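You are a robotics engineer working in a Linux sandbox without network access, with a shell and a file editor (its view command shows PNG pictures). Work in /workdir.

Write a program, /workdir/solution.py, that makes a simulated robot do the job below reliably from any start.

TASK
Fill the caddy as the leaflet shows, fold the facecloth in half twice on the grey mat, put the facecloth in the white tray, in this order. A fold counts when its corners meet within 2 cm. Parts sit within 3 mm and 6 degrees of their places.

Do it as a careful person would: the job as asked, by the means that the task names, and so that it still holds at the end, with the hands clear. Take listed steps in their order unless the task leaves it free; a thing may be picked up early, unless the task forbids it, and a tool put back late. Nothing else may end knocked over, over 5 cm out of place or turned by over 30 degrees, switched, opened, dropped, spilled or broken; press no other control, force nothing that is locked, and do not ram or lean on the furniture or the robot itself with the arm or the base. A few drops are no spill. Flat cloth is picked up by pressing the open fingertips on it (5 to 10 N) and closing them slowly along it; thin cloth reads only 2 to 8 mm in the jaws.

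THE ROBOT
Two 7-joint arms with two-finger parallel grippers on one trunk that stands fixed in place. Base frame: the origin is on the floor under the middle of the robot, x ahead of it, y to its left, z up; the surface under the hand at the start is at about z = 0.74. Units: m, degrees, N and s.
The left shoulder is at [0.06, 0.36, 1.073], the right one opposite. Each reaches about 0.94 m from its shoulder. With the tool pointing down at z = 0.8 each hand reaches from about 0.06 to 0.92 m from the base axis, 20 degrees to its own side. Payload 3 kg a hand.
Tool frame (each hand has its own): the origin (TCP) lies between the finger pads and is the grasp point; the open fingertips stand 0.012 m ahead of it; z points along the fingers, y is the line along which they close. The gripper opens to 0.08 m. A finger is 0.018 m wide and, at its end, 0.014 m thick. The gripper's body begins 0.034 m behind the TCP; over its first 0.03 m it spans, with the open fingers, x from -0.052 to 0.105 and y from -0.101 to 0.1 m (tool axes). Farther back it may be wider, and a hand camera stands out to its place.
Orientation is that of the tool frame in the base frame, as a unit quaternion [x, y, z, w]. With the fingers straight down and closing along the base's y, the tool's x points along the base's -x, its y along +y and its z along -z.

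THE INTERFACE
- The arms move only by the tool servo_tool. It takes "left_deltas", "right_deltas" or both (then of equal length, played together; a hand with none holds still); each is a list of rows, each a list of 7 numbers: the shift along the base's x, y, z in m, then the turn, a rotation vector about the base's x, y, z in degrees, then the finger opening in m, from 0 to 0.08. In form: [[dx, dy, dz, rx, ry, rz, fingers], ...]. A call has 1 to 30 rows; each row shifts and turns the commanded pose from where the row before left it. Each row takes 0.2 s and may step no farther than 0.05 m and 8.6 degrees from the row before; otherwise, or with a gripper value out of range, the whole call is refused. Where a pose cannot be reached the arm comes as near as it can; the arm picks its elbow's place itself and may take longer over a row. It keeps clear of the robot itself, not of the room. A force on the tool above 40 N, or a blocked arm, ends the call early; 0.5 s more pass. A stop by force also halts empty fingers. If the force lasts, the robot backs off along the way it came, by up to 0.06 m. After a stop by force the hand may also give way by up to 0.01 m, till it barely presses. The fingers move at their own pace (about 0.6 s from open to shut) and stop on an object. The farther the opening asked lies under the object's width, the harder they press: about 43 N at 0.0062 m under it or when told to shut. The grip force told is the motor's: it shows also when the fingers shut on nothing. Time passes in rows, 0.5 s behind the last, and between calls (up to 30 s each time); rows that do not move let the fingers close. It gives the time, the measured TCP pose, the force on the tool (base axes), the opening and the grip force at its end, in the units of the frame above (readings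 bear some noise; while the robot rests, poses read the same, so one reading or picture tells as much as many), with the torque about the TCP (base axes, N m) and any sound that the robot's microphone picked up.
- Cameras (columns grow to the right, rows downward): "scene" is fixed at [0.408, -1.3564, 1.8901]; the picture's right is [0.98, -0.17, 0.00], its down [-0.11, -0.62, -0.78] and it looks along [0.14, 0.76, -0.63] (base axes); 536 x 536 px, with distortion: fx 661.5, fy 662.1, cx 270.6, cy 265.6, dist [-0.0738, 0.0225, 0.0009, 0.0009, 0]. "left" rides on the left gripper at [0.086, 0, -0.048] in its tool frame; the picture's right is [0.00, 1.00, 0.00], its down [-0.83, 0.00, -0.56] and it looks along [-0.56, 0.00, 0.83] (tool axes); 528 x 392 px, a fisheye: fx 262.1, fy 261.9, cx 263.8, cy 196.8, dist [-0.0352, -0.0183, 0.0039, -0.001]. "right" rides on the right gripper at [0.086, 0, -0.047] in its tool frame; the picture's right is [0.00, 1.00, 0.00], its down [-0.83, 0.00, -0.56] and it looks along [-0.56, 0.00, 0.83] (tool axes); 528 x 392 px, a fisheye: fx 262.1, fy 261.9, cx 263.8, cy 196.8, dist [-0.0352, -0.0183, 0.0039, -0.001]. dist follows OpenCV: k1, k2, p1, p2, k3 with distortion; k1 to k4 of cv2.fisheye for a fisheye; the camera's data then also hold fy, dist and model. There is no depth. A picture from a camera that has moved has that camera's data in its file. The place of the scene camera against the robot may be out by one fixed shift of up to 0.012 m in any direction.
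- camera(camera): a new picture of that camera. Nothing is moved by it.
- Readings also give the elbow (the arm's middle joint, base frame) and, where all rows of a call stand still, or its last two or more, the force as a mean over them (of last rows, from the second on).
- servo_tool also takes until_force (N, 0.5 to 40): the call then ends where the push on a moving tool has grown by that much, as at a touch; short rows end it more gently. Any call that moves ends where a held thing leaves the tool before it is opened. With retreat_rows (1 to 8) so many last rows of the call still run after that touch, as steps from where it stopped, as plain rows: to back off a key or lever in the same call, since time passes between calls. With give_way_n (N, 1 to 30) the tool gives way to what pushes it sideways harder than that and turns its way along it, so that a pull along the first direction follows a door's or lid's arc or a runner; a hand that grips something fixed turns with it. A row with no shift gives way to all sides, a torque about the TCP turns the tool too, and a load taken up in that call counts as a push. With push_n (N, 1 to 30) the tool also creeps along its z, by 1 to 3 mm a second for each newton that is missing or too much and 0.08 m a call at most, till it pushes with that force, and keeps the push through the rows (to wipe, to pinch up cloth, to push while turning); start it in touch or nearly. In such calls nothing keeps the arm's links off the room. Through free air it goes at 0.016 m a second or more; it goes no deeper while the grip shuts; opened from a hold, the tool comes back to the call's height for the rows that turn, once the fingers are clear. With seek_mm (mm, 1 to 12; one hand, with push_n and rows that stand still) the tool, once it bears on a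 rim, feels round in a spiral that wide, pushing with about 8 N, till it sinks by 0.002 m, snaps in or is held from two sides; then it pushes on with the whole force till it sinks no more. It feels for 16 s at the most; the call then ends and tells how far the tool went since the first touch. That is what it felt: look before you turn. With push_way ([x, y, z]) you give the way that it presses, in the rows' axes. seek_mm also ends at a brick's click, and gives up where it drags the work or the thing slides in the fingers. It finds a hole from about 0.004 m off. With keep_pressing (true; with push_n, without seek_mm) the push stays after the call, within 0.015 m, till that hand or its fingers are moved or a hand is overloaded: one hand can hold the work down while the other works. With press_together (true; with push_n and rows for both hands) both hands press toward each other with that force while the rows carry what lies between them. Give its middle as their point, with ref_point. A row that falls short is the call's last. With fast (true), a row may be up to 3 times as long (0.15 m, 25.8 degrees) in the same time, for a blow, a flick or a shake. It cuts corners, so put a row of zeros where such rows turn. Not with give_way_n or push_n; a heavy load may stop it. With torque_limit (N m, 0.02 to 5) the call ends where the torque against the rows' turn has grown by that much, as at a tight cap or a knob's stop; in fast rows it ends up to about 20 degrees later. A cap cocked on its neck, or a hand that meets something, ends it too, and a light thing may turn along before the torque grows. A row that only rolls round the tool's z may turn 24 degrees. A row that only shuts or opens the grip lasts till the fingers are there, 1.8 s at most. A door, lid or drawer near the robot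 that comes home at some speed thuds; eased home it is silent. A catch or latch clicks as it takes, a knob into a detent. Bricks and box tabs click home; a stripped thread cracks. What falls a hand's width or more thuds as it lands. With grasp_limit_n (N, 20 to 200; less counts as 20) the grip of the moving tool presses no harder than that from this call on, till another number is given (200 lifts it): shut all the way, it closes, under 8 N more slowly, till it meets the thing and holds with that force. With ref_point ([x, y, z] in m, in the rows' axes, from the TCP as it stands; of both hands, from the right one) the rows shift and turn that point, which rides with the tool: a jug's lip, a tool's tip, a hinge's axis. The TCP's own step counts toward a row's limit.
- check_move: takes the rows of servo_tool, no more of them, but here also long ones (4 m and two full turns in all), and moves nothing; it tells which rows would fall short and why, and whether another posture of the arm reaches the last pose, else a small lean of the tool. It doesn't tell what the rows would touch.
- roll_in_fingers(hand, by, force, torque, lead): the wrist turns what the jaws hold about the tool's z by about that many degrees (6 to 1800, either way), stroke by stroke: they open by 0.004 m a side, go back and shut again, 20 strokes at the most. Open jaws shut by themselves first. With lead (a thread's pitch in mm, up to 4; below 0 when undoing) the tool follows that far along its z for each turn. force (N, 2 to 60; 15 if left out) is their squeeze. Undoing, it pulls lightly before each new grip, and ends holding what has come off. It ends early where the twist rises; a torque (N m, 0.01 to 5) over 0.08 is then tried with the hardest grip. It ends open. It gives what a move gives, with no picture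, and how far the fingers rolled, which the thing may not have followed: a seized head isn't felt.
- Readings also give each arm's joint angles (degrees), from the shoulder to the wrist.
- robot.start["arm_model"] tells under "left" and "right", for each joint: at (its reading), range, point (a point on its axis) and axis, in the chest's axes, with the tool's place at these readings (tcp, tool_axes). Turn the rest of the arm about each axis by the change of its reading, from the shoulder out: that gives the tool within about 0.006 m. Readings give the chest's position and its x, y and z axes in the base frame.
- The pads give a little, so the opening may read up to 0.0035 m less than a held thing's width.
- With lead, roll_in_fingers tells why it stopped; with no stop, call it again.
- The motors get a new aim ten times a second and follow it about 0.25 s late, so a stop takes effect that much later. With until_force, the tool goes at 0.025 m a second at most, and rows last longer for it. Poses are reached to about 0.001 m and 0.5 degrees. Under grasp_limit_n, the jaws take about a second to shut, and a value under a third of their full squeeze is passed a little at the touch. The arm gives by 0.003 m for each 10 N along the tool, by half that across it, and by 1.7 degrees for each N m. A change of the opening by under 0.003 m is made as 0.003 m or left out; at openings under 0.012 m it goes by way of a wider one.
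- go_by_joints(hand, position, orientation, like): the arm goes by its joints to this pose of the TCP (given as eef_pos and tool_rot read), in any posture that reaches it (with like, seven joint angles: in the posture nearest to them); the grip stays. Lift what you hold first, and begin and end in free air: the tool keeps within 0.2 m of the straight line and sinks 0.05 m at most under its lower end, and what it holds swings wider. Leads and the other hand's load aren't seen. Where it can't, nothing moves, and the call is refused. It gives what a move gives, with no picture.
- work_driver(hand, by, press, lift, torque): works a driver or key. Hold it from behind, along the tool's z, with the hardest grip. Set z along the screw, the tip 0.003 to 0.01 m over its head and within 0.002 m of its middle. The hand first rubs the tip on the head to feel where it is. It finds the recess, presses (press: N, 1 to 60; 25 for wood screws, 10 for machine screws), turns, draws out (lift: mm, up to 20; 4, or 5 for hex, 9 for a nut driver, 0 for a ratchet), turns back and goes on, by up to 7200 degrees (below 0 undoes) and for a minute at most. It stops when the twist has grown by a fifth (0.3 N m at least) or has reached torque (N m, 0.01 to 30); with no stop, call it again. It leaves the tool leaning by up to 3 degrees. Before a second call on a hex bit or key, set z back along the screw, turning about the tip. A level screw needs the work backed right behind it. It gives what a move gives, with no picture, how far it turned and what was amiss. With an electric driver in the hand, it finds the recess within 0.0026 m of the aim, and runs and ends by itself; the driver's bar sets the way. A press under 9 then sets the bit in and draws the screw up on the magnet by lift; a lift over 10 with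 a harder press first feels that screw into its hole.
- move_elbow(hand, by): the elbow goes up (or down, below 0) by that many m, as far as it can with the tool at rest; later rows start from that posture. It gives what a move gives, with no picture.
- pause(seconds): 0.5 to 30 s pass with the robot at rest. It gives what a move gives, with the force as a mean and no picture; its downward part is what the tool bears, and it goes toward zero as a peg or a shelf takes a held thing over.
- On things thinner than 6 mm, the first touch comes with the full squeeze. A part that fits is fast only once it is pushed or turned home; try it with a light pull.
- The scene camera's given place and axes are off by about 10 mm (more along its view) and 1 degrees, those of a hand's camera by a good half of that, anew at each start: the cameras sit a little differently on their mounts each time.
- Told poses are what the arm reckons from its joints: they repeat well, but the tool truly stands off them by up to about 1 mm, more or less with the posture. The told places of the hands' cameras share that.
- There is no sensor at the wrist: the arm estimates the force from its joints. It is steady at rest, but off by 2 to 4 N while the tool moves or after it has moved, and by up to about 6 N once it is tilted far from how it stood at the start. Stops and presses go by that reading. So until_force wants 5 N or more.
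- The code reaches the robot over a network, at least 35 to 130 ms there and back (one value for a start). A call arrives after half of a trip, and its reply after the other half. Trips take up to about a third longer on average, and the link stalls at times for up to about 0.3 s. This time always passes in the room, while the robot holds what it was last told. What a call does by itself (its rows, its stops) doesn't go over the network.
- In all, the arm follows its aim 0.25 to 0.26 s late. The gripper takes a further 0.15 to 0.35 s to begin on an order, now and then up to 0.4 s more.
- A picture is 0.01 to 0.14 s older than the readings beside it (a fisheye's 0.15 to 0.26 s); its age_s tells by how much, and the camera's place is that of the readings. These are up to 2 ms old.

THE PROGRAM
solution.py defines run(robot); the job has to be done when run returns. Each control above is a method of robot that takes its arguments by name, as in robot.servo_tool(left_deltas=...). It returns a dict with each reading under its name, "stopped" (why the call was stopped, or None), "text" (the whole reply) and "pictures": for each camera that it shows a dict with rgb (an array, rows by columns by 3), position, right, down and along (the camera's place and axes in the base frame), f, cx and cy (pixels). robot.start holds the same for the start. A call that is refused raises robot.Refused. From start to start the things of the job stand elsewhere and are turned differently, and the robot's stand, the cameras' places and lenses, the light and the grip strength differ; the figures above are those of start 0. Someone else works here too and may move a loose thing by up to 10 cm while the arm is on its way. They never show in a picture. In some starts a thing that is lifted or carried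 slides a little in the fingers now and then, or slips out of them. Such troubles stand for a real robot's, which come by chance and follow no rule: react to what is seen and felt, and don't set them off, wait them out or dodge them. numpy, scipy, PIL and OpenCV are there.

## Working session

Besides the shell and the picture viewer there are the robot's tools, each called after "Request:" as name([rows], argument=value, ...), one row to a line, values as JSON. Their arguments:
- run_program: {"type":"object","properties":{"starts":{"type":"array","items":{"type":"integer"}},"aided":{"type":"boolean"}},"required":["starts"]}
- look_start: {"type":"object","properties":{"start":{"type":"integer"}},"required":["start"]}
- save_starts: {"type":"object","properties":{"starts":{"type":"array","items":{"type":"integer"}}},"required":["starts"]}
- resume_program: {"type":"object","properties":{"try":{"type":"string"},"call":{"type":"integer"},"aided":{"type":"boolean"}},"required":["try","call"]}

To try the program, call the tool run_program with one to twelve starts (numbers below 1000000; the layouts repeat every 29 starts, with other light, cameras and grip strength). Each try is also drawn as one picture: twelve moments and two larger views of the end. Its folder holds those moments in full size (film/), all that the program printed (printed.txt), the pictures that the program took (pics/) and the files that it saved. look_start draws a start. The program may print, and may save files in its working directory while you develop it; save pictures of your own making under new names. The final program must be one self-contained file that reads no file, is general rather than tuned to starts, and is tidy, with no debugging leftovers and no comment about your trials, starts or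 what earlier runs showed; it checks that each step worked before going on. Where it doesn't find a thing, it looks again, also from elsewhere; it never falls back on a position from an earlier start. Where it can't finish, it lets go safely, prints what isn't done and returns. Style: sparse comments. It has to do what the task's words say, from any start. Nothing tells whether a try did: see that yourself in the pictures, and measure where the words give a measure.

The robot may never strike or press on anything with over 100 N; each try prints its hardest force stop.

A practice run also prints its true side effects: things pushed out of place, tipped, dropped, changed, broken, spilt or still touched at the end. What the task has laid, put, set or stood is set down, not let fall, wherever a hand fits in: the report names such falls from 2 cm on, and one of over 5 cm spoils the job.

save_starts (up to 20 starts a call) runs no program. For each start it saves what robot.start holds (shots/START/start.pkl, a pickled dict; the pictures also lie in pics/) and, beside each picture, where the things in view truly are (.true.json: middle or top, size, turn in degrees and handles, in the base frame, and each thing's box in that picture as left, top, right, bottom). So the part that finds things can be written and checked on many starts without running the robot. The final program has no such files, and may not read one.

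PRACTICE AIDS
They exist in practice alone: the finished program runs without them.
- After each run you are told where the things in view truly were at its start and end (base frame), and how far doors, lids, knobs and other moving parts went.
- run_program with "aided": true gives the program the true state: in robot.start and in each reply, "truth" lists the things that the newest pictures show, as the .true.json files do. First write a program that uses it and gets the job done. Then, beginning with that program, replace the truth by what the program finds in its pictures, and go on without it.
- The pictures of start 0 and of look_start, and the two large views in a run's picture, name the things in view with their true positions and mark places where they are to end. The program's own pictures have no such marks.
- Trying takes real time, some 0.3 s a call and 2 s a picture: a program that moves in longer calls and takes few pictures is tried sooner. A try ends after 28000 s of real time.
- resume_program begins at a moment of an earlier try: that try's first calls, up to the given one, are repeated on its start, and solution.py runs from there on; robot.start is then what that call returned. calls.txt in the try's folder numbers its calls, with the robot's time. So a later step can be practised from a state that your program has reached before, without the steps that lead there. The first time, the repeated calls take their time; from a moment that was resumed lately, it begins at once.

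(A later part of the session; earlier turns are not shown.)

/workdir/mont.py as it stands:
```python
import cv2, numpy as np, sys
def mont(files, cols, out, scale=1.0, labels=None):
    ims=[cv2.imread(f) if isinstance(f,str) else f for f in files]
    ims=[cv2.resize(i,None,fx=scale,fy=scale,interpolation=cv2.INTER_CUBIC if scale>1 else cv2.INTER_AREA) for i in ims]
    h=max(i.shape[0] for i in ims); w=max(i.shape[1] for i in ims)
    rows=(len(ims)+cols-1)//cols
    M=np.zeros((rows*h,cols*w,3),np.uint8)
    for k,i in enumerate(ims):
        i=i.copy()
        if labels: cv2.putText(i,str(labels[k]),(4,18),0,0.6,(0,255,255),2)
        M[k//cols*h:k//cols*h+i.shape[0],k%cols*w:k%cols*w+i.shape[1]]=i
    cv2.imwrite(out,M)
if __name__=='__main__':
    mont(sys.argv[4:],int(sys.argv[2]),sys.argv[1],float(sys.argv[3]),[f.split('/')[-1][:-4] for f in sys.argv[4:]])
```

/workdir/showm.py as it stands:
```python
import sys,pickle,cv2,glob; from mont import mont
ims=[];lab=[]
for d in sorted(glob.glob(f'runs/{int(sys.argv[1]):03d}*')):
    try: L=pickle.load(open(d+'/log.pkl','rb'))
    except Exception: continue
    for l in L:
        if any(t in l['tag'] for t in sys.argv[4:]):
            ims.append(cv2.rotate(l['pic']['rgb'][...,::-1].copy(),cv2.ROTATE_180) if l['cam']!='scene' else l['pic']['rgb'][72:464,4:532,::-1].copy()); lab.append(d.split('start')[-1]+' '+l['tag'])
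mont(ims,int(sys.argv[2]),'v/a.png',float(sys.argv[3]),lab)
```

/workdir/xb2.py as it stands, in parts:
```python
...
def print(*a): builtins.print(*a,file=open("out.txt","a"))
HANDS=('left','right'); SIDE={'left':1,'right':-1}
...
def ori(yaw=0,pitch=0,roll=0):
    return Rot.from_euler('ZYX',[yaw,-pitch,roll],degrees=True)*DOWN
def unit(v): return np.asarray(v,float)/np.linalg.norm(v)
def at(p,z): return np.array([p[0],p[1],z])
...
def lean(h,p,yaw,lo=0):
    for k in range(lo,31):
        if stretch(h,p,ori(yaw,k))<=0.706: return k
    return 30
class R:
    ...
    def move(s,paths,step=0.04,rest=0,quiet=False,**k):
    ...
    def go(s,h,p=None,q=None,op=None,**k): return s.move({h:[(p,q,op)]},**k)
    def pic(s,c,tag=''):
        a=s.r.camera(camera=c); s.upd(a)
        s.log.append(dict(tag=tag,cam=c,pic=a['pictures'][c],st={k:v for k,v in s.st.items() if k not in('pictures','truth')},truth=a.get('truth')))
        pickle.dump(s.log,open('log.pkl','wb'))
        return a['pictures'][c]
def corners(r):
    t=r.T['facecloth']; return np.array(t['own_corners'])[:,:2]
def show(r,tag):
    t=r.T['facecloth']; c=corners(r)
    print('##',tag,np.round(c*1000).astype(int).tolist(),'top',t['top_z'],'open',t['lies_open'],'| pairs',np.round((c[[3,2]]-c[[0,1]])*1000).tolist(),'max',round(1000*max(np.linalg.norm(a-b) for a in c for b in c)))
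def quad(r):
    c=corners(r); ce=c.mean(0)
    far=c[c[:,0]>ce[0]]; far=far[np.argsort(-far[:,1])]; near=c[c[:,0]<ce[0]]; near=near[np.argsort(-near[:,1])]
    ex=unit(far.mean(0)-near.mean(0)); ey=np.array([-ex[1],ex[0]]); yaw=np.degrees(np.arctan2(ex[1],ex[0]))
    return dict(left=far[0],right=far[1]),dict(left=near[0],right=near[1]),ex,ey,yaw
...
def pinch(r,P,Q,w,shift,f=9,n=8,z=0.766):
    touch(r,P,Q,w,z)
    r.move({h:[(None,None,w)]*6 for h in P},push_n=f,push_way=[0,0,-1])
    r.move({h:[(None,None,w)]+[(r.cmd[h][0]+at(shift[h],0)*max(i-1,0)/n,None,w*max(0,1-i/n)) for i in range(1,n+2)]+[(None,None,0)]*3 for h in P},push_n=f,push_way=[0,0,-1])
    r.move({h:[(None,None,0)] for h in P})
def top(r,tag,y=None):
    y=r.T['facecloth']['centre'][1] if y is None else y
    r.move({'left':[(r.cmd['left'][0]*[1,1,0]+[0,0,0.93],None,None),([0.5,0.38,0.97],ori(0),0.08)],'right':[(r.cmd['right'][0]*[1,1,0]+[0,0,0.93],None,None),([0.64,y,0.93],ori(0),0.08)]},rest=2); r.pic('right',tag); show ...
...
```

View /workdir/v/a.png

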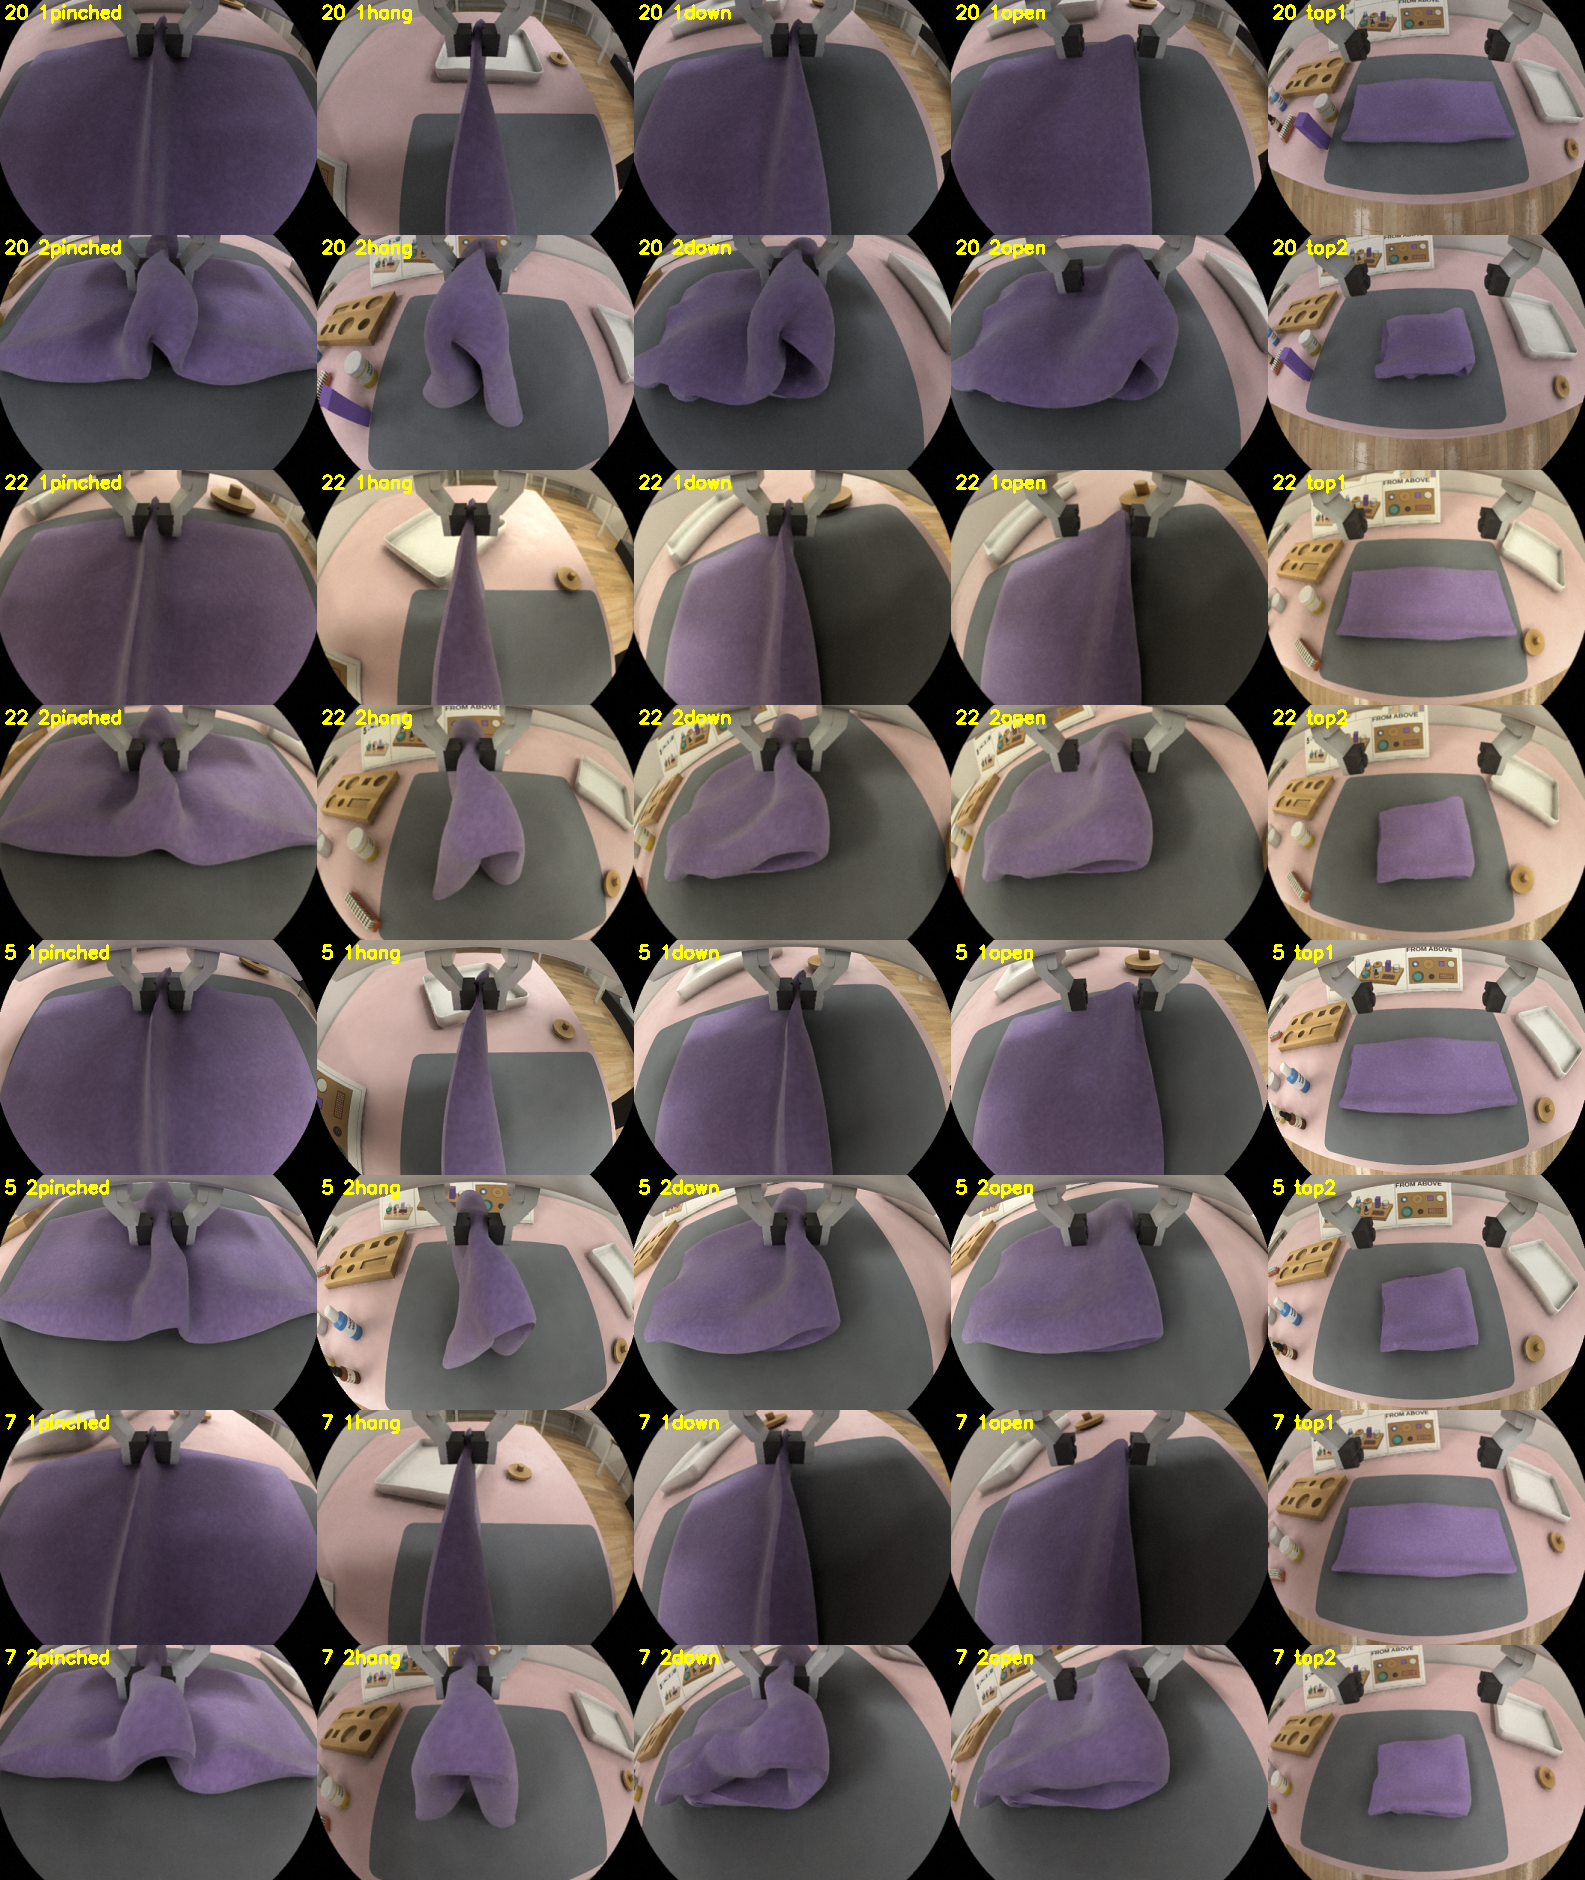

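```bash
cd /workdir; cat > x2.py <<'E'
def tilt(q,d,a):
    return Rot.from_rotvec(np.radians(a)*np.array([-d[1],d[0],0]))*q
def lay(r,END,Q,d,L,tl,zend,k=1.15,tag='',extra=0.0):
    hs=list(END); ss=np.linspace(L+0.025,zend-0.752,9)
    def way(h,s,e=extra): return at(END[h]-d*((s-ss[-1])*k+e),0.752+s),tilt(Q[h],d,tl*np.clip((L-s)/(L-ss[-1]),0,1)),0
    if r.move({h:[way(h,ss[0])] for h in hs},step=0.015,rest=3): return
    if tag: r.pic(hs[-1],tag+'hang')
    if r.move({h:[way(h,s) for s in ss[1:]]+[way(h,ss[-1],0)] for h in hs},step=0.012,rest=2): return
    if tag: r.pic(hs[-1],tag+'down')
    r.move({h:[(None,None,0.035)] for h in hs},rest=2)
    r.move({h:[(r.cmd[h][0]+at(d*0.02,0.06),None,None)] for h in hs},step=0.015)
def fold1m(r,w=0.055,ins=0.018,tl=15,bias={'left':0.003,'right':0.007}):
    far,near,ex,ey,yaw=quad(r); m=np.array(r.T['grey mat']['top'][:2])
    P={h:(far[h]+near[h])/2-SIDE[h]*ey*ins+ex*bias[h] for h in HANDS}
    r.move({h:[(at(P[h],0.9),ori(yaw+90*SIDE[h]),w)] for h in P})
    pinch(r,P,{h:ori(yaw+90*SIDE[h]) for h in P},w,{h:[0,0] for h in P})
    if r.move({h:[(at(P[h]-SIDE[h]*ey*0.003,0.90),None,0)] for h in P},step=0.012): return
    half=np.linalg.norm(P['left']-P['right'])/2-0.003
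    lay(r,{h:m+[-0.09,SIDE[h]*half] for h in P},{h:ori(90*SIDE[h]) for h in P},np.array([-1.,0]),0.142-w/2,tl,0.772)
def strip(r):
    c=corners(r); ce=np.array(r.T['facecloth']['centre'][:2])
    l=(c[0]+c[3])/2; rr=(c[1]+c[2])/2; ey=unit(l-rr); ex=np.array([ey[1],-ey[0]]); yaw=np.degrees(np.arctan2(ex[1],ex[0]))
    mid=(l+rr)/2
    return mid-ex*0.068,ex,ey,yaw,np.linalg.norm(l-rr)/2
def fold2m(r,w,dx,dy,extra,tl=15,f=9):
    m=np.array(r.T['grey mat']['top'][:2]); ce,ex,ey,yaw,half=strip(r); h='right'
    P={h:ce+ex*dx+ey*dy}
    pinch(r,P,{h:ori(yaw)},w,{h:[0,0]},f=f,z=0.770)
    r.pic(h,'2pinched')
    if r.move({h:[(at(P[h],0.92),None,0)]},step=0.012): return
    lay(r,{h:m+[-0.03+dx,-0.09]},{h:ori(0)},np.array([0,-1.]),0.16-w/2,tl,0.778,tag='2',extra=extra)
def fold2e(r,w,dx,short,ins=0.008,H=0.10):
    ce,ex,ey,yaw,half=strip(r); h='right'; G=ce+ex*dx+ey*(half-ins-w/2)
    pinch(r,{h:G},{h:ori(yaw)},w,{h:[0,0]},f=8,z=0.770); r.pic(h,'2pinched')
    E=ce+ex*dx-ey*(half-ins-w/2-short)
    def way(t): return at(G+(E-G)*(1-np.cos(np.radians(t)))/2,0.762+H*np.sin(np.radians(t))),None,0
    r.move({h:[way(t) for t in (5,15,30,45,60,75,90)]},step=0.02,rest=1); r.pic(h,'2hang')
    r.move({h:[way(t) for t in (105,120,135,150,162,172)]},step=0.02,rest=2); r.pic(h,'2down')
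    r.go(h,op=0.045,rest=3); r.go(h,r.cmd[h][0]+[0,0,0.06],step=0.015)
def carry(r,turn,w=0.078):
    h='right'; ce=np.array(r.T['facecloth']['centre'][:2]); t=r.T['white tray']; tc=np.array(t['centre'][:2])
    pinch(r,{h:ce},{h:ori(turn)},w,{h:[0,0]},f=10,z=0.778,n=10); z=r.cmd[h][0][2]; r.pic(h,'3pinched')
    if r.go(h,at(ce,0.87),step=0.012,rest=2): return
    r.pic(h,'3hang'); yaw=(t['yaw']+45)%90-45+turn
    L=lean(h,at(tc,0.77),yaw) if turn==0 else 0
    if r.go(h,at(tc,0.87),ori(yaw,L),step=0.02): return
    r.go(h,at(tc,z+0.010),step=0.012,rest=2); r.pic(h,'3down')
    r.move({h:[(None,None,0)]*4},push_n=5,push_way=[0,0,-1])
    r.move({h:[(None,None,o) for o in np.linspace(0.025,w,8)]+[(None,None,w)]*3},push_n=5,push_way=[0,0,-1])
    r.go(h,at(tc,0.85),step=0.015); r.go(h,at(tc-[0.06,0],0.93),ori(0),op=0.08,rest=2); r.pic(h,'top3'); show(r,'top3')
E
cat > x3.py <<'E'
def run(robot):
    r=R(robot); k=int(round(r.T['manicure caddy']['centre'][1]*1000))
    V={282:('m',(.06,.03,.01,.03),0),412:('m',(.05,0,.012,.05),90),342:('m',(.06,-.03,.01,.03),0),289:('e',(.045,.01,.02),0),332:('e',(.05,.025,.02),90)}[k]
    print('VAR',V)
    fold1m(r); top(r,'top1')
    (fold2m if V[0]=='m' else fold2e)(r,*V[1]); top(r,'top2')
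    carry(r,V[2])
E
cat xb2.py x2.py x3.py > solution.py; python3 -c "import solution"
```

```text
(no output)
```

Request:
run_program(starts=[22,2,0,1,25], aided=true)

```text
start 22: the program ran to its end; ended at 96 s after 44 calls; force stops 0; side effects: none; picture: runs/015_start22/film.png
truly, at the start (base frame, m): manicure caddy middle [0.803, 0.282, 0.752], turned -98.0 degrees; hand mist bottle middle [0.568, 0.454, 0.783], turned 142.0 degrees; cotton pad jar middle [0.655, 0.304, 0.765], turned -156.0 degrees; buffer block middle [0.655, 0.514, 0.782], turned -157.0 degrees; hand balm tub middle [0.666, 0.158, 0.766], turned -46.0 degrees; finger bowl middle [0.646, 0.396, 0.757], turned 168.0 degrees; cuticle oil dropper middle [0.577, 0.355, 0.775], turned -82.0 degrees; scrubbing brush middle [0.562, 0.15, 0.752], turned 62.0 degrees; wooden jar lid middle [0.593, -0.258, 0.753], turned 34.0 degrees; facecloth middle [0.671, -0.061, 0.743], its own corners [[0.518, 0.089, 0.743], [0.531, -0.212, 0.743], [0.815, -0.205, 0.743], [0.801, 0.095, 0.744]], 100% lying open; grey mat top [0.695, -0.06, 0.74], turned -90.0 degrees; tray top [0.832, -0.376, 0.744], turned -127.0 degrees
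truly, at the end (base frame, m): manicure caddy middle [0.803, 0.282, 0.752], turned -98.0 degrees; hand mist bottle middle [0.568, 0.454, 0.783], turned 142.0 degrees; cotton pad jar middle [0.655, 0.304, 0.765], turned -156.0 degrees; buffer block middle [0.655, 0.514, 0.782], turned -157.0 degrees; hand balm tub middle [0.666, 0.158, 0.766], turned -46.0 degrees; finger bowl middle [0.646, 0.396, 0.757], turned 168.0 degrees; cuticle oil dropper middle [0.577, 0.355, 0.775], turned -82.0 degrees; scrubbing brush middle [0.562, 0.15, 0.752], turned 62.0 degrees; wooden jar lid middle [0.593, -0.258, 0.753], turned 34.0 degrees; facecloth middle [0.832, -0.372, 0.758], its own corners [[0.928, -0.374, 0.767], [0.925, -0.358, 0.747], [0.916, -0.396, 0.747], [0.925, -0.369, 0.777]], 27% lying open; grey mat top [0.695, -0.06, 0.74], turned -90.0 degrees; tray top [0.832, -0.376, 0.744], turned -127.0 degrees; white tray middle [0.832, -0.376, 0.755], turned -127.0 degrees

start 2: the program ran to its end; ended at 96 s after 45 calls; force stops 0; side effects: none; picture: runs/015_start2/film.png
truly, at the start (base frame, m): manicure caddy middle [0.775, 0.412, 0.752], turned 62.0 degrees; hand mist bottle middle [0.627, 0.426, 0.783], turned 10.0 degrees; cotton pad jar middle [0.586, 0.359, 0.765], turned -5.0 degrees; buffer block middle [0.601, 0.509, 0.782], turned 55.0 degrees; hand balm tub middle [0.724, 0.191, 0.766], turned -52.0 degrees; finger bowl middle [0.562, 0.438, 0.757], turned -94.0 degrees; cuticle oil dropper middle [0.627, 0.201, 0.775], turned 122.0 degrees; scrubbing brush middle [0.555, 0.226, 0.752], turned -67.0 degrees; wooden jar lid middle [0.563, -0.333, 0.753], turned -173.0 degrees; facecloth middle [0.698, -0.026, 0.743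], its own corners [[0.56, 0.138, 0.743], [0.544, -0.163, 0.743], [0.827, -0.184, 0.743], [0.843, 0.117, 0.744]], 100% lying open; grey mat top [0.695, -0.01, 0.74], turned -90.0 degrees; tray top [0.72, -0.344, 0.744], turned -88.0 degrees; white tray middle [0.72, -0.344, 0.755], turned -88.0 degrees
truly, at the end (base frame, m): manicure caddy middle [0.775, 0.412, 0.752], turned 62.0 degrees; hand mist bottle middle [0.627, 0.426, 0.783], turned 10.0 degrees; cotton pad jar middle [0.586, 0.359, 0.765], turned -5.0 degrees; buffer block middle [0.601, 0.509, 0.782], turned 55.0 degrees; hand balm tub middle [0.724, 0.191, 0.766], turned -52.0 degrees; finger bowl middle [0.562, 0.438, 0.757], turned -94.0 degrees; cuticle oil dropper middle [0.627, 0.201, 0.775], turned 122.0 degrees; scrubbing brush middle [0.555, 0.226, 0.752], turned -67.0 degrees; wooden jar lid middle [0.563, -0.333, 0.753], turned -173.0 degrees; facecloth middle [0.729, -0.345, 0.764], its own corners [[0.765, -0.262, 0.765], [0.745, -0.258, 0.751], [0.762, -0.274, 0.747], [0.766, -0.273, 0.773]], 24% lying open; grey mat top [0.695, -0.01, 0.74], turned -90.0 degrees; tray top [0.721, -0.344, 0.744], turned -88.0 degrees; white tray middle [0.721, -0.344, 0.755], turned -88.0 degrees

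start 0: the program ran to its end; ended at 95 s after 44 calls; force stops 0; side effects: none; picture: runs/015_start0/film.png
truly, at the start (base frame, m): manicure caddy middle [0.792, 0.342, 0.752], turned 83.0 degrees; hand mist bottle middle [0.736, 0.498, 0.783], turned 88.0 degrees; cotton pad jar middle [0.603, 0.276, 0.765], turned -163.0 degrees; buffer block middle [0.83, 0.144, 0.782], turned -1.0 degrees; hand balm tub middle [0.605, 0.152, 0.766], turned -49.0 degrees; finger bowl middle [0.561, 0.355, 0.757], turned -81.0 degrees; cuticle oil dropper middle [0.676, 0.507, 0.775], turned 61.0 degrees; scrubbing brush middle [0.7, 0.133, 0.752], turned 173.0 degrees; wooden jar lid middle [0.529, -0.31, 0.753], turned 125.0 degrees; facecloth middle [0.693, -0.086, 0.743], its own corners [[0.53, 0.054, 0.743], [0.563, -0.246, 0.743], [0.845, -0.221, 0.743], [0.813, 0.078, 0.744]], 100% lying open; grey mat top [0.695, -0.06, 0.74], turned -90.0 degrees; tray top [0.736, -0.393, 0.744], turned -90.0 degrees; white tray middle [0.736, -0.393, 0.755], turned -90.0 degrees
truly, at the end (base frame, m): manicure caddy middle [0.792, 0.342, 0.752], turned 83.0 degrees; hand mist bottle middle [0.736, 0.498, 0.783], turned 88.0 degrees; cotton pad jar middle [0.603, 0.276, 0.765], turned -163.0 degrees; buffer block middle [0.83, 0.144, 0.782], turned -1.0 degrees; hand balm tub middle [0.605, 0.152, 0.766], turned -49.0 degrees; finger bowl middle [0.561, 0.355, 0.757], turned -81.0 degrees; cuticle oil dropper middle [0.676, 0.507, 0.775], turned 61.0 degrees; scrubbing brush middle [0.7, 0.133, 0.752], turned 173.0 degrees; wooden jar lid middle [0.529, -0.31, 0.753], turned 125.0 degrees; facecloth middle [0.737, -0.387, 0.759], its own corners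 [[0.798, -0.32, 0.763], [0.762, -0.335, 0.747], [0.785, -0.346, 0.747], [0.798, -0.322, 0.777]], 25% lying open; grey mat top [0.695, -0.06, 0.74], turned -90.0 degrees; tray top [0.736, -0.393, 0.744], turned -90.0 degrees; white tray middle [0.736, -0.393, 0.755], turned -90.0 degrees

start 1: the program ran to its end; ended at 89 s after 43 calls; force stops 0; side effects: none; picture: runs/015_start1/film.png
truly, at the start (base frame, m): manicure caddy middle [0.786, 0.289, 0.752], turned -92.0 degrees; hand mist bottle middle [0.78, 0.509, 0.783], turned 40.0 degrees; cotton pad jar middle [0.666, 0.262, 0.765], turned -81.0 degrees; buffer block middle [0.603, 0.486, 0.782], turned 55.0 degrees; hand balm tub middle [0.664, 0.162, 0.766], turned -11.0 degrees; finger bowl middle [0.611, 0.36, 0.757], turned -122.0 degrees; cuticle oil dropper middle [0.556, 0.249, 0.775], turned -162.0 degrees; scrubbing brush middle [0.592, 0.165, 0.752], turned 128.0 degrees; wooden jar lid middle [0.55, -0.371, 0.753], turned 26.0 degrees; facecloth middle [0.721, -0.085, 0.743], its own corners [[0.601, 0.093, 0.743], [0.553, -0.205, 0.743], [0.832, -0.256, 0.743], [0.88, 0.041, 0.744]], 100% lying open; grey mat top [0.695, -0.06, 0.74], turned -90.0 degrees; tray top [0.704, -0.372, 0.744], turned -90.0 degrees; white tray middle [0.704, -0.372, 0.755], turned -90.0 degrees
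truly, at the end (base frame, m): manicure caddy middle [0.786, 0.289, 0.752], turned -92.0 degrees; hand mist bottle middle [0.78, 0.509, 0.783], turned 40.0 degrees; cotton pad jar middle [0.666, 0.262, 0.765], turned -81.0 degrees; buffer block middle [0.603, 0.486, 0.782], turned 55.0 degrees; hand balm tub middle [0.665, 0.163, 0.766], turned -11.0 degrees; finger bowl middle [0.611, 0.36, 0.757], turned -122.0 degrees; cuticle oil dropper middle [0.556, 0.249, 0.775], turned -162.0 degrees; scrubbing brush middle [0.592, 0.165, 0.752], turned 128.0 degrees; wooden jar lid middle [0.55, -0.371, 0.753], turned 26.0 degrees; facecloth middle [0.705, -0.382, 0.763], its own corners [[0.766, -0.442, 0.764], [0.761, -0.431, 0.747], [0.774, -0.43, 0.751], [0.763, -0.461, 0.747]], 23% lying open; grey mat top [0.695, -0.06, 0.74], turned -90.0 degrees; tray top [0.704, -0.372, 0.744], turned -90.0 degrees; white tray middle [0.704, -0.372, 0.755], turned -90.0 degrees

start 25: the program ran to its end; ended at 97 s after 43 calls; force stops 0; side effects: none; picture: runs/015_start25/film.png
truly, at the start (base frame, m): manicure caddy middle [0.776, 0.332, 0.752], turned -97.0 degrees; hand mist bottle middle [0.64, 0.391, 0.783], turned 154.0 degrees; cotton pad jar middle [0.832, 0.083, 0.765], turned 73.0 degrees; buffer block middle [0.632, 0.154, 0.782], turned 178.0 degrees; hand balm tub middle [0.56, 0.09, 0.766], turned -67.0 degrees; finger bowl middle [0.567, 0.406, 0.757], turned 118.0 degrees; cuticle oil dropper middle [0.582, 0.29, 0.775], turned 141.0 degrees; scrubbing brush middle [0.586, 0.219, 0.752], turned -179.0 degrees; wooden jar lid middle [0.539, -0.348, 0.753], turned -177.0 degrees; facecloth middle [0.675, -0.118, 0.743],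 its own corners [[0.522, 0.032, 0.743], [0.535, -0.269, 0.743], [0.819, -0.262, 0.743], [0.805, 0.038, 0.744]], 100% lying open; grey mat top [0.695, -0.11, 0.74], turned -90.0 degrees; tray top [0.731, -0.43, 0.744], turned -77.0 degrees; white tray middle [0.731, -0.43, 0.755], turned -77.0 degrees
truly, at the end (base frame, m): manicure caddy middle [0.776, 0.332, 0.752], turned -97.0 degrees; hand mist bottle middle [0.64, 0.391, 0.783], turned 154.0 degrees; cotton pad jar middle [0.832, 0.083, 0.765], turned 73.0 degrees; buffer block middle [0.632, 0.154, 0.782], turned 178.0 degrees; hand balm tub middle [0.56, 0.09, 0.766], turned -67.0 degrees; finger bowl middle [0.567, 0.406, 0.757], turned 118.0 degrees; cuticle oil dropper middle [0.582, 0.29, 0.775], turned 141.0 degrees; scrubbing brush middle [0.586, 0.219, 0.752], turned -179.0 degrees; wooden jar lid middle [0.539, -0.348, 0.753], turned -177.0 degrees; facecloth middle [0.727, -0.431, 0.759], its own corners [[0.807, -0.49, 0.758], [0.795, -0.468, 0.747], [0.802, -0.472, 0.752], [0.802, -0.51, 0.747]], 29% lying open; grey mat top [0.695, -0.11, 0.74], turned -90.0 degrees; tray top [0.731, -0.43, 0.744], turned -77.0 degrees; white tray middle [0.731, -0.43, 0.755], turned -77.0 degrees
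```

```bash
cd /workdir; grep -hE "^VAR|^## top|stopp" runs/015_*/out.txt | cut -c1-150; python3 showm.py 15 6 0.55 2hang 2down top2 3hang 3down top3
```

```text
VAR ('m', (0.06, -0.03, 0.01, 0.03), 0)
## top1 [[722, 96], [725, -206], [731, -210], [725, 91]] top 0.76 open 0.53 | pairs [[3.0, -5.0], [6.0, -4.0]] max 306
## top2 [[716, -9], [686, -19], [698, -14], [722, -11]] top 0.782 open 0.26 | pairs [[6.0, -2.0], [12.0, 5.0]] max 37
## top3 [[798, -320], [762, -335], [785, -346], [798, -322]] top 0.784 open 0.25 | pairs [[0.0, -2.0], [23.0, -11.0]] max 39
VAR ('e', (0.045, 0.01, 0.02), 0)
## top1 [[724, 93], [719, -209], [731, -214], [727, 87]] top 0.759 open 0.56 | pairs [[3.0, -6.0], [12.0, -5.0]] max 307
## top2 [[725, -194], [722, -175], [734, -180], [723, -214]] top 0.777 open 0.29 | pairs [[-2.0, -20.0], [12.0, -5.0]] max 39
## top3 [[766, -442], [761, -431], [774, -430], [763, -461]] top 0.792 open 0.23 | pairs [[-3.0, -19.0], [13.0, 1.0]] max 33
VAR ('m', (0.05, 0, 0.012, 0.05), 90)
## top1 [[721, 144], [720, -157], [729, -161], [724, 139]] top 0.759 open 0.54 | pairs [[3.0, -5.0], [9.0, -4.0]] max 305
## top2 [[719, 38], [717, 47], [744, 24], [717, 30]] top 0.778 open 0.29 | pairs [[-2.0, -8.0], [27.0, -23.0]] max 35
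## top3 [[765, -262], [745, -258], [762, -274], [766, -273]] top 0.791 open 0.24 | pairs [[1.0, -11.0], [17.0, -16.0]] max 26
VAR ('m', (0.06, 0.03, 0.01, 0.03), 0)
## top1 [[722, 94], [723, -207], [731, -211], [726, 89]] top 0.759 open 0.55 | pairs [[4.0, -5.0], [8.0, -4.0]] max 305
## top2 [[758, -43], [748, -32], [770, -55], [739, -38]] top 0.78 open 0.28 | pairs [[-19.0, 5.0], [22.0, -23.0]] max 35
## top3 [[928, -374], [925, -358], [916, -396], [925, -369]] top 0.789 open 0.27 | pairs [[-3.0, 5.0], [-9.0, -38.0]] max 39
VAR ('e', (0.05, 0.025, 0.02), 90)
## top1 [[723, 44], [723, -257], [728, -262], [726, 39]] top 0.759 open 0.54 | pairs [[3.0, -5.0], [5.0, -5.0]] max 306
## top2 [[723, -267], [729, -239], [734, -243], [721, -283]] top 0.776 open 0.29 | pairs [[-2.0, -16.0], [5.0, -4.0]] max 45
## top3 [[807, -490], [795, -468], [802, -472], [802, -510]] top 0.78 open 0.29 | pairs [[-5.0, -20.0], [7.0, -4.0]] max 43
```

View /workdir/v/a.png

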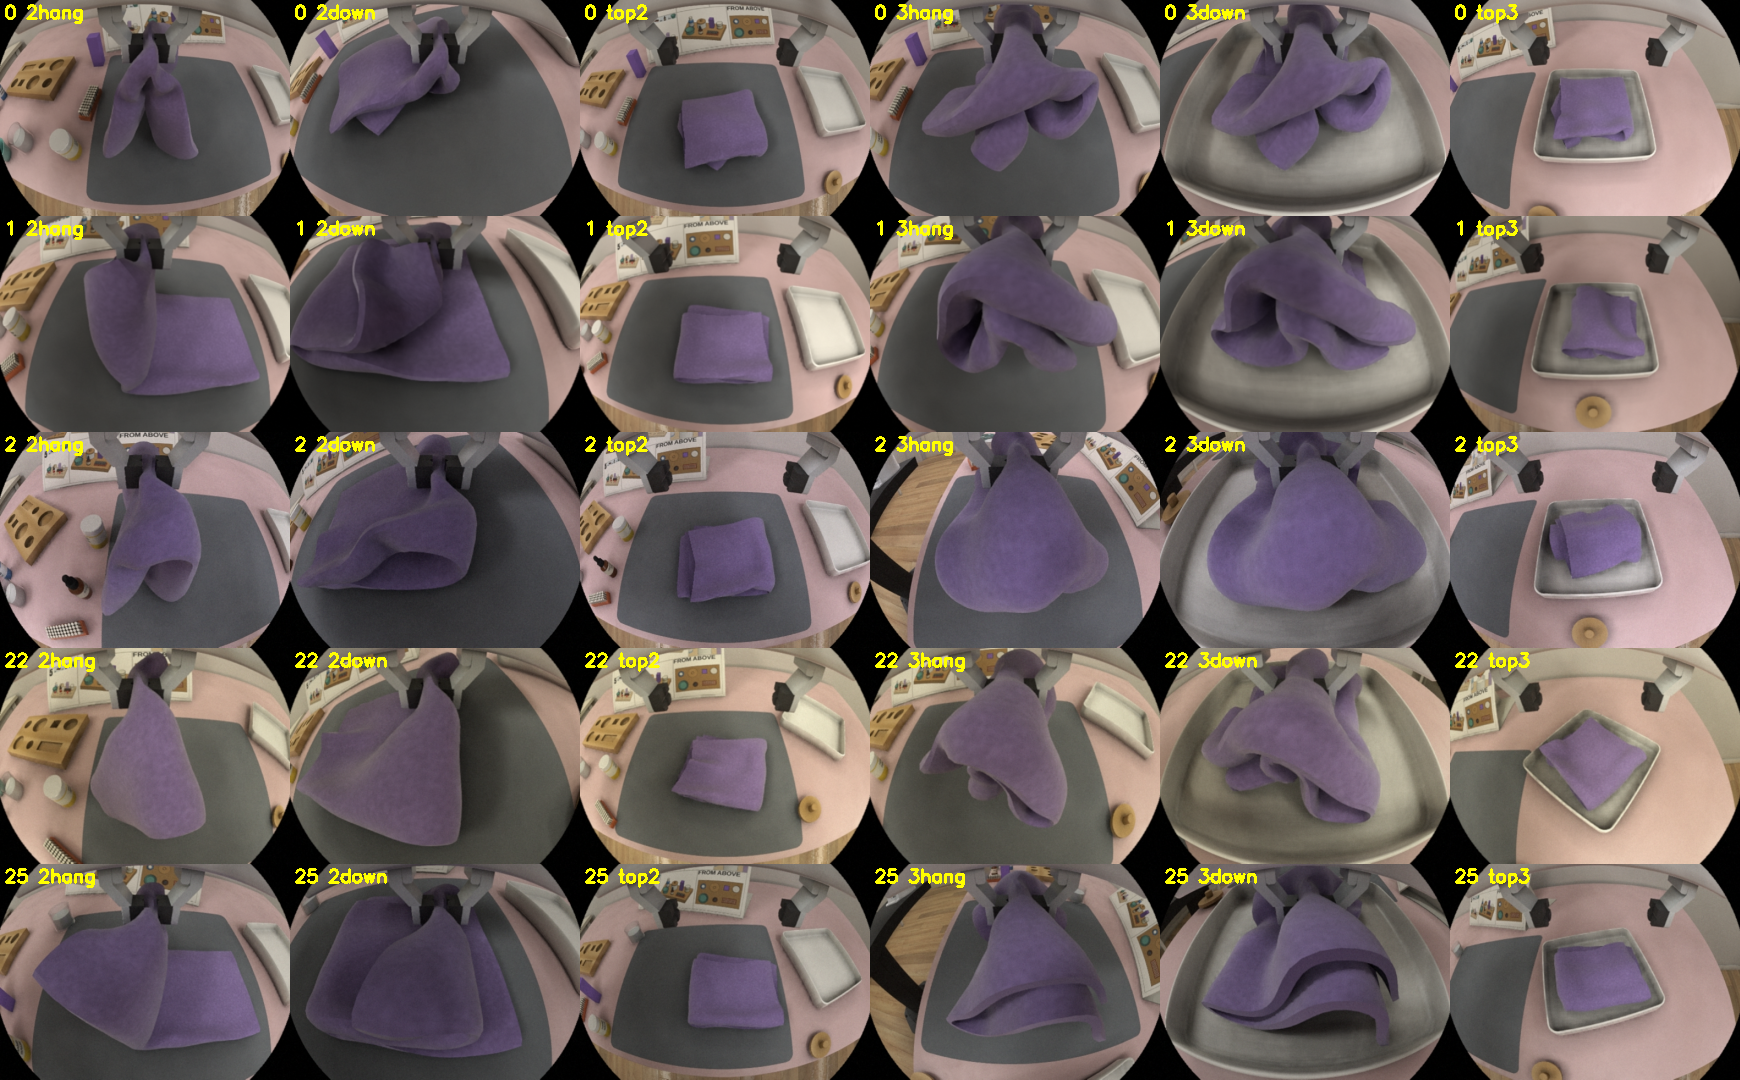

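```bash
cd /workdir; cat > trace.py <<'E'
import pickle,sys,glob,numpy as np
for d in sorted(glob.glob(f'runs/{sys.argv[1]}')):
    L=pickle.load(open(d+'/log.pkl','rb')); print(d)
    for l in L:
        t=[t for t in l['truth'] or [] if t['name']=='facecloth']
        if not t or (sys.argv[2:] and not any(a in l['tag'] for a in sys.argv[2:])): continue
        c=np.array(t[0]['own_corners'])*1000
        print(f"{l['tag']:9s}",'tcp',np.round(np.array(l['st']['right_eef_pos'])*1000).astype(int),l['st']['right_opening'],'c1',c[1].astype(int),'rel c0,c2,c3',np.round(c[[0,2,3]]-c[1]).astype(int).tolist())
E
python3 trace.py '015_start1' ; python3 trace.py '015_start25'; python3 trace.py 011_start22 2 top1;  python3 - <<'E'
import pickle,cv2
from mont import mont
ims=[]
for s in (1,25):
    L=pickle.load(open(f'runs/015_start{s}/log.pkl','rb'))
    for l in L:
        if l['tag'] in('2pinched','2down','top2'): ims.append(cv2.rotate(l['pic']['rgb'][...,::-1].copy(),cv2.ROTATE_180))
mont(ims,3,'v/a.png',1.0)
E
```

```text
runs/015_start1
top1      tcp [640 -86 929] 0.0797 c1 [ 719 -209  744] rel c0,c2,c3 [[5, 302, -1], [12, -5, 4], [8, 296, 5]]
2pinched  tcp [669  59 759] 0.0078 c1 [ 721 -192  744] rel c0,c2,c3 [[2, 278, 1], [12, -5, 4], [-13, 286, 7]]
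2hang     tcp [666 -50 858] 0.0052 c1 [ 722 -189  744] rel c0,c2,c3 [[6, 153, 103], [12, -5, 4], [-8, 167, 105]]
2down     tcp [ 667 -160  776] 0.0052 c1 [ 721 -188  744] rel c0,c2,c3 [[8, 41, 24], [12, -5, 5], [-4, 54, 25]]
top2      tcp [ 640 -126  929] 0.0799 c1 [ 722 -175  743] rel c0,c2,c3 [[3, -19, 16], [12, -5, 5], [1, -39, 0]]
3pinched  tcp [ 664 -120  767] 0.02 c1 [ 717 -156  743] rel c0,c2,c3 [[-3, -18, 19], [11, -7, 4], [-8, -38, 1]]
3hang     tcp [ 660 -122  864] 0.0188 c1 [ 717 -141  812] rel c0,c2,c3 [[1, -22, 20], [12, -3, 9], [2, -19, -14]]
3down     tcp [ 705 -371  780] 0.0188 c1 [ 760 -406  746] rel c0,c2,c3 [[3, -11, 15], [13, 0, 3], [-1, -31, 1]]
top3      tcp [ 643 -373  929] 0.0776 c1 [ 761 -431  747] rel c0,c2,c3 [[5, -11, 17], [13, 1, 4], [2, -30, 0]]
runs/015_start25
top1      tcp [ 640 -118  929] 0.08 c1 [ 723 -257  744] rel c0,c2,c3 [[0, 301, -1], [5, -5, 6], [3, 296, 5]]
2pinched  tcp [683   8 760] 0.0096 c1 [ 728 -239  744] rel c0,c2,c3 [[-3, 264, -1], [6, -4, 6], [-13, 274, 0]]
2hang     tcp [ 680 -100  857] 0.0092 c1 [ 728 -239  744] rel c0,c2,c3 [[-4, 152, 88], [6, -4, 6], [-12, 159, 90]]
2down     tcp [ 684 -205  778] 0.0092 c1 [ 728 -239  746] rel c0,c2,c3 [[-3, 48, 17], [5, -3, 6], [-10, 57, 19]]
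top2      tcp [ 640 -179  930] 0.08 c1 [ 729 -239  743] rel c0,c2,c3 [[-6, -28, 12], [5, -4, 5], [-8, -44, 0]]
3pinched  tcp [ 667 -188  766] 0.0188 c1 [ 707 -234  743] rel c0,c2,c3 [[13, -15, 16], [5, -3, 5], [-1, -43, 1]]
3hang     tcp [ 661 -189  864] 0.0174 c1 [ 666 -239  809] rel c0,c2,c3 [[42, -17, 36], [18, -5, 9], [37, -39, 34]]
3down     tcp [ 732 -430  778] 0.017 c1 [ 774 -469  747] rel c0,c2,c3 [[18, -15, 16], [8, -3, 4], [12, -41, 14]]
top3      tcp [ 671 -430  930] 0.078 c1 [ 795 -468  747] rel c0,c2,c3 [[12, -22, 11], [7, -4, 5], [7, -42, 0]]
runs/011_start22
top1      tcp [620 -55 917] 0.0799 c1 [ 552 -205  743] rel c0,c2,c3 [[-13, 297, 0], [-7, -6, 10], [-14, 283, 6]]
pinched2  tcp [608  56 759] 0.0089 c1 [ 552 -193  743] rel c0,c2,c3 [[-10, 267, 0], [-7, -5, 10], [7, 285, 0]]
f2        tcp [608  28 827] 0.0089 c1 [ 552 -193  743] rel c0,c2,c3 [[-12, 233, 72], [-7, -5, 10], [0, 250, 73]]
f2        tcp [613 -93 843] 0.0089 c1 [ 552 -193  743] rel c0,c2,c3 [[-7, 111, 86], [-7, -5, 10], [5, 129, 88]]
f2        tcp [ 615 -141  776] 0.0089 c1 [ 552 -193  743] rel c0,c2,c3 [[-5, 62, 32], [-7, -5, 11], [3, 76, 28]]
top2      tcp [ 640 -123  870] 0.0799 c1 [ 552 -193  743] rel c0,c2,c3 [[-3, -2, 18], [-7, -5, 6], [2, -25, 11]]
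```

View /workdir/v/a.png

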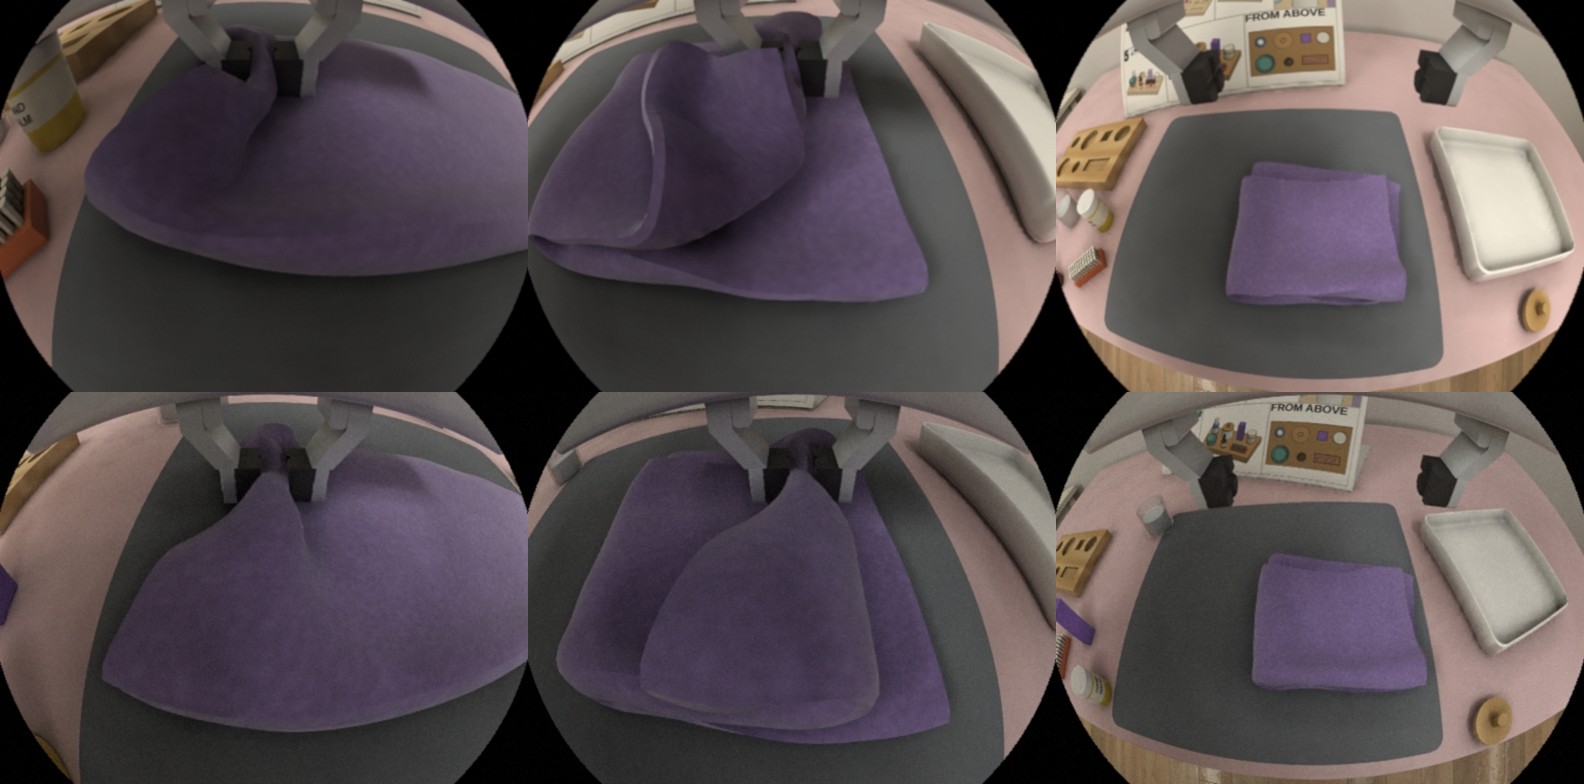

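```bash
cd /workdir; cat > x3.py <<'E'
def fold2e(r,w,dx,ins,tl,H=0.10,zend=0.778,past=0.0):
    ce,ex,ey,yaw,half=strip(r); h='right'; G=ce+ex*dx+ey*(half-ins-w/2)
    pinch(r,{h:G},{h:ori(yaw)},w,{h:-ey*w/4},f=9,z=0.770); r.pic(h,'2pinched'); G=r.cmd[h][0][:2]
    c1=corners(r)[1]; E=G+ey*((c1-G)@ey+w+ins+0.004-past)
    def way(t): return at(G+(E-G)*(1-np.cos(np.radians(t)))/2,0.762+(zend-0.762)*t/180+H*np.sin(np.radians(t))),tilt(ori(yaw),-ey,tl*np.clip((t-45)/120,0,1)),0
    r.move({h:[way(t) for t in (5,15,30,45,60,75,90)]},step=0.02,rest=1); r.pic(h,'2hang')
    r.move({h:[way(t) for t in (105,120,135,150,162,172,180)]},step=0.02,rest=2); r.pic(h,'2down')
    r.go(h,op=0.045,rest=3); r.go(h,r.cmd[h][0]+at(-ey*0.02,0.06),step=0.015)
def carry(r,off,turn,w,w2,f=10,drag=0.0):
    h='right'; ce=np.array(r.T['facecloth']['centre'][:2]); t=r.T['white tray']; tc=np.array(t['centre'][:2])
    pinch(r,{h:ce+off},{h:ori(turn)},w,{h:[0,0]},f=f,z=0.778,n=10); z=r.cmd[h][0][2]; r.pic(h,'3pinched')
    if r.go(h,at(ce+off,0.90),step=0.012,rest=2): return
    r.pic(h,'3hang'); ty=(t['yaw']+45)%90-45; o=Rot.from_euler('z',ty,degrees=True).apply([*off,0])[:2]; p=tc+o
    L=lean(h,at(p,0.77),ty+turn)
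    if r.go(h,at(p-o*drag,0.90),ori(ty+turn,L),step=0.02): return
    r.move({h:[(at(p-o*drag,0.86),None,None),(at(p,z+0.010),None,None)]},step=0.01,rest=2); r.pic(h,'3down')
    r.move({h:[(None,None,0)]*4},push_n=f,push_way=[0,0,-1])
    r.move({h:[(None,None,o) for o in np.linspace(0.025,w2,10)]+[(None,None,w2)]*3},push_n=f,push_way=[0,0,-1]); r.pic(h,'3open')
    r.go(h,at(p,0.85),step=0.015); r.go(h,at(tc-[0.06,0],0.93),ori(0),op=0.08,rest=2); r.pic(h,'top3'); print('trayyaw',ty); show(r,'top3')
def run(robot):
    r=R(robot); k=int(round(r.T['manicure caddy']['centre'][1]*1000))
    V={262:((0.0,.016),(.05,.02,.010,20),((0,0),0,.07,.08)),412:((-.003,.019),(.055,.035,.010,20),((.022,-.022),45,.07,.08,10,1.0)),342:((0.002,.014),(.05,.0,.004,20),((.03,-.012),0,.07,.08,10,1.0)),289:((0,.016),(.055,.02,.004,0),((.012,-.03),90,.07,.08,10,1.0)),332:((-.005,.021),(.05,.02,.010,0),((0,0),45,.08,.08))}[k]
    print('VAR',V)
    fold1m(r,bias=dict(zip(HANDS,V[0]))); top(r,'top1')
    fold2e(r,*V[1]); top(r,'top2')
    carry(r,np.array(V[2][0]),*V[2][1:])
E
cat xb2.py x2.py x3.py > solution.py; python3 -c "import solution"
```

```text
(no output)
```

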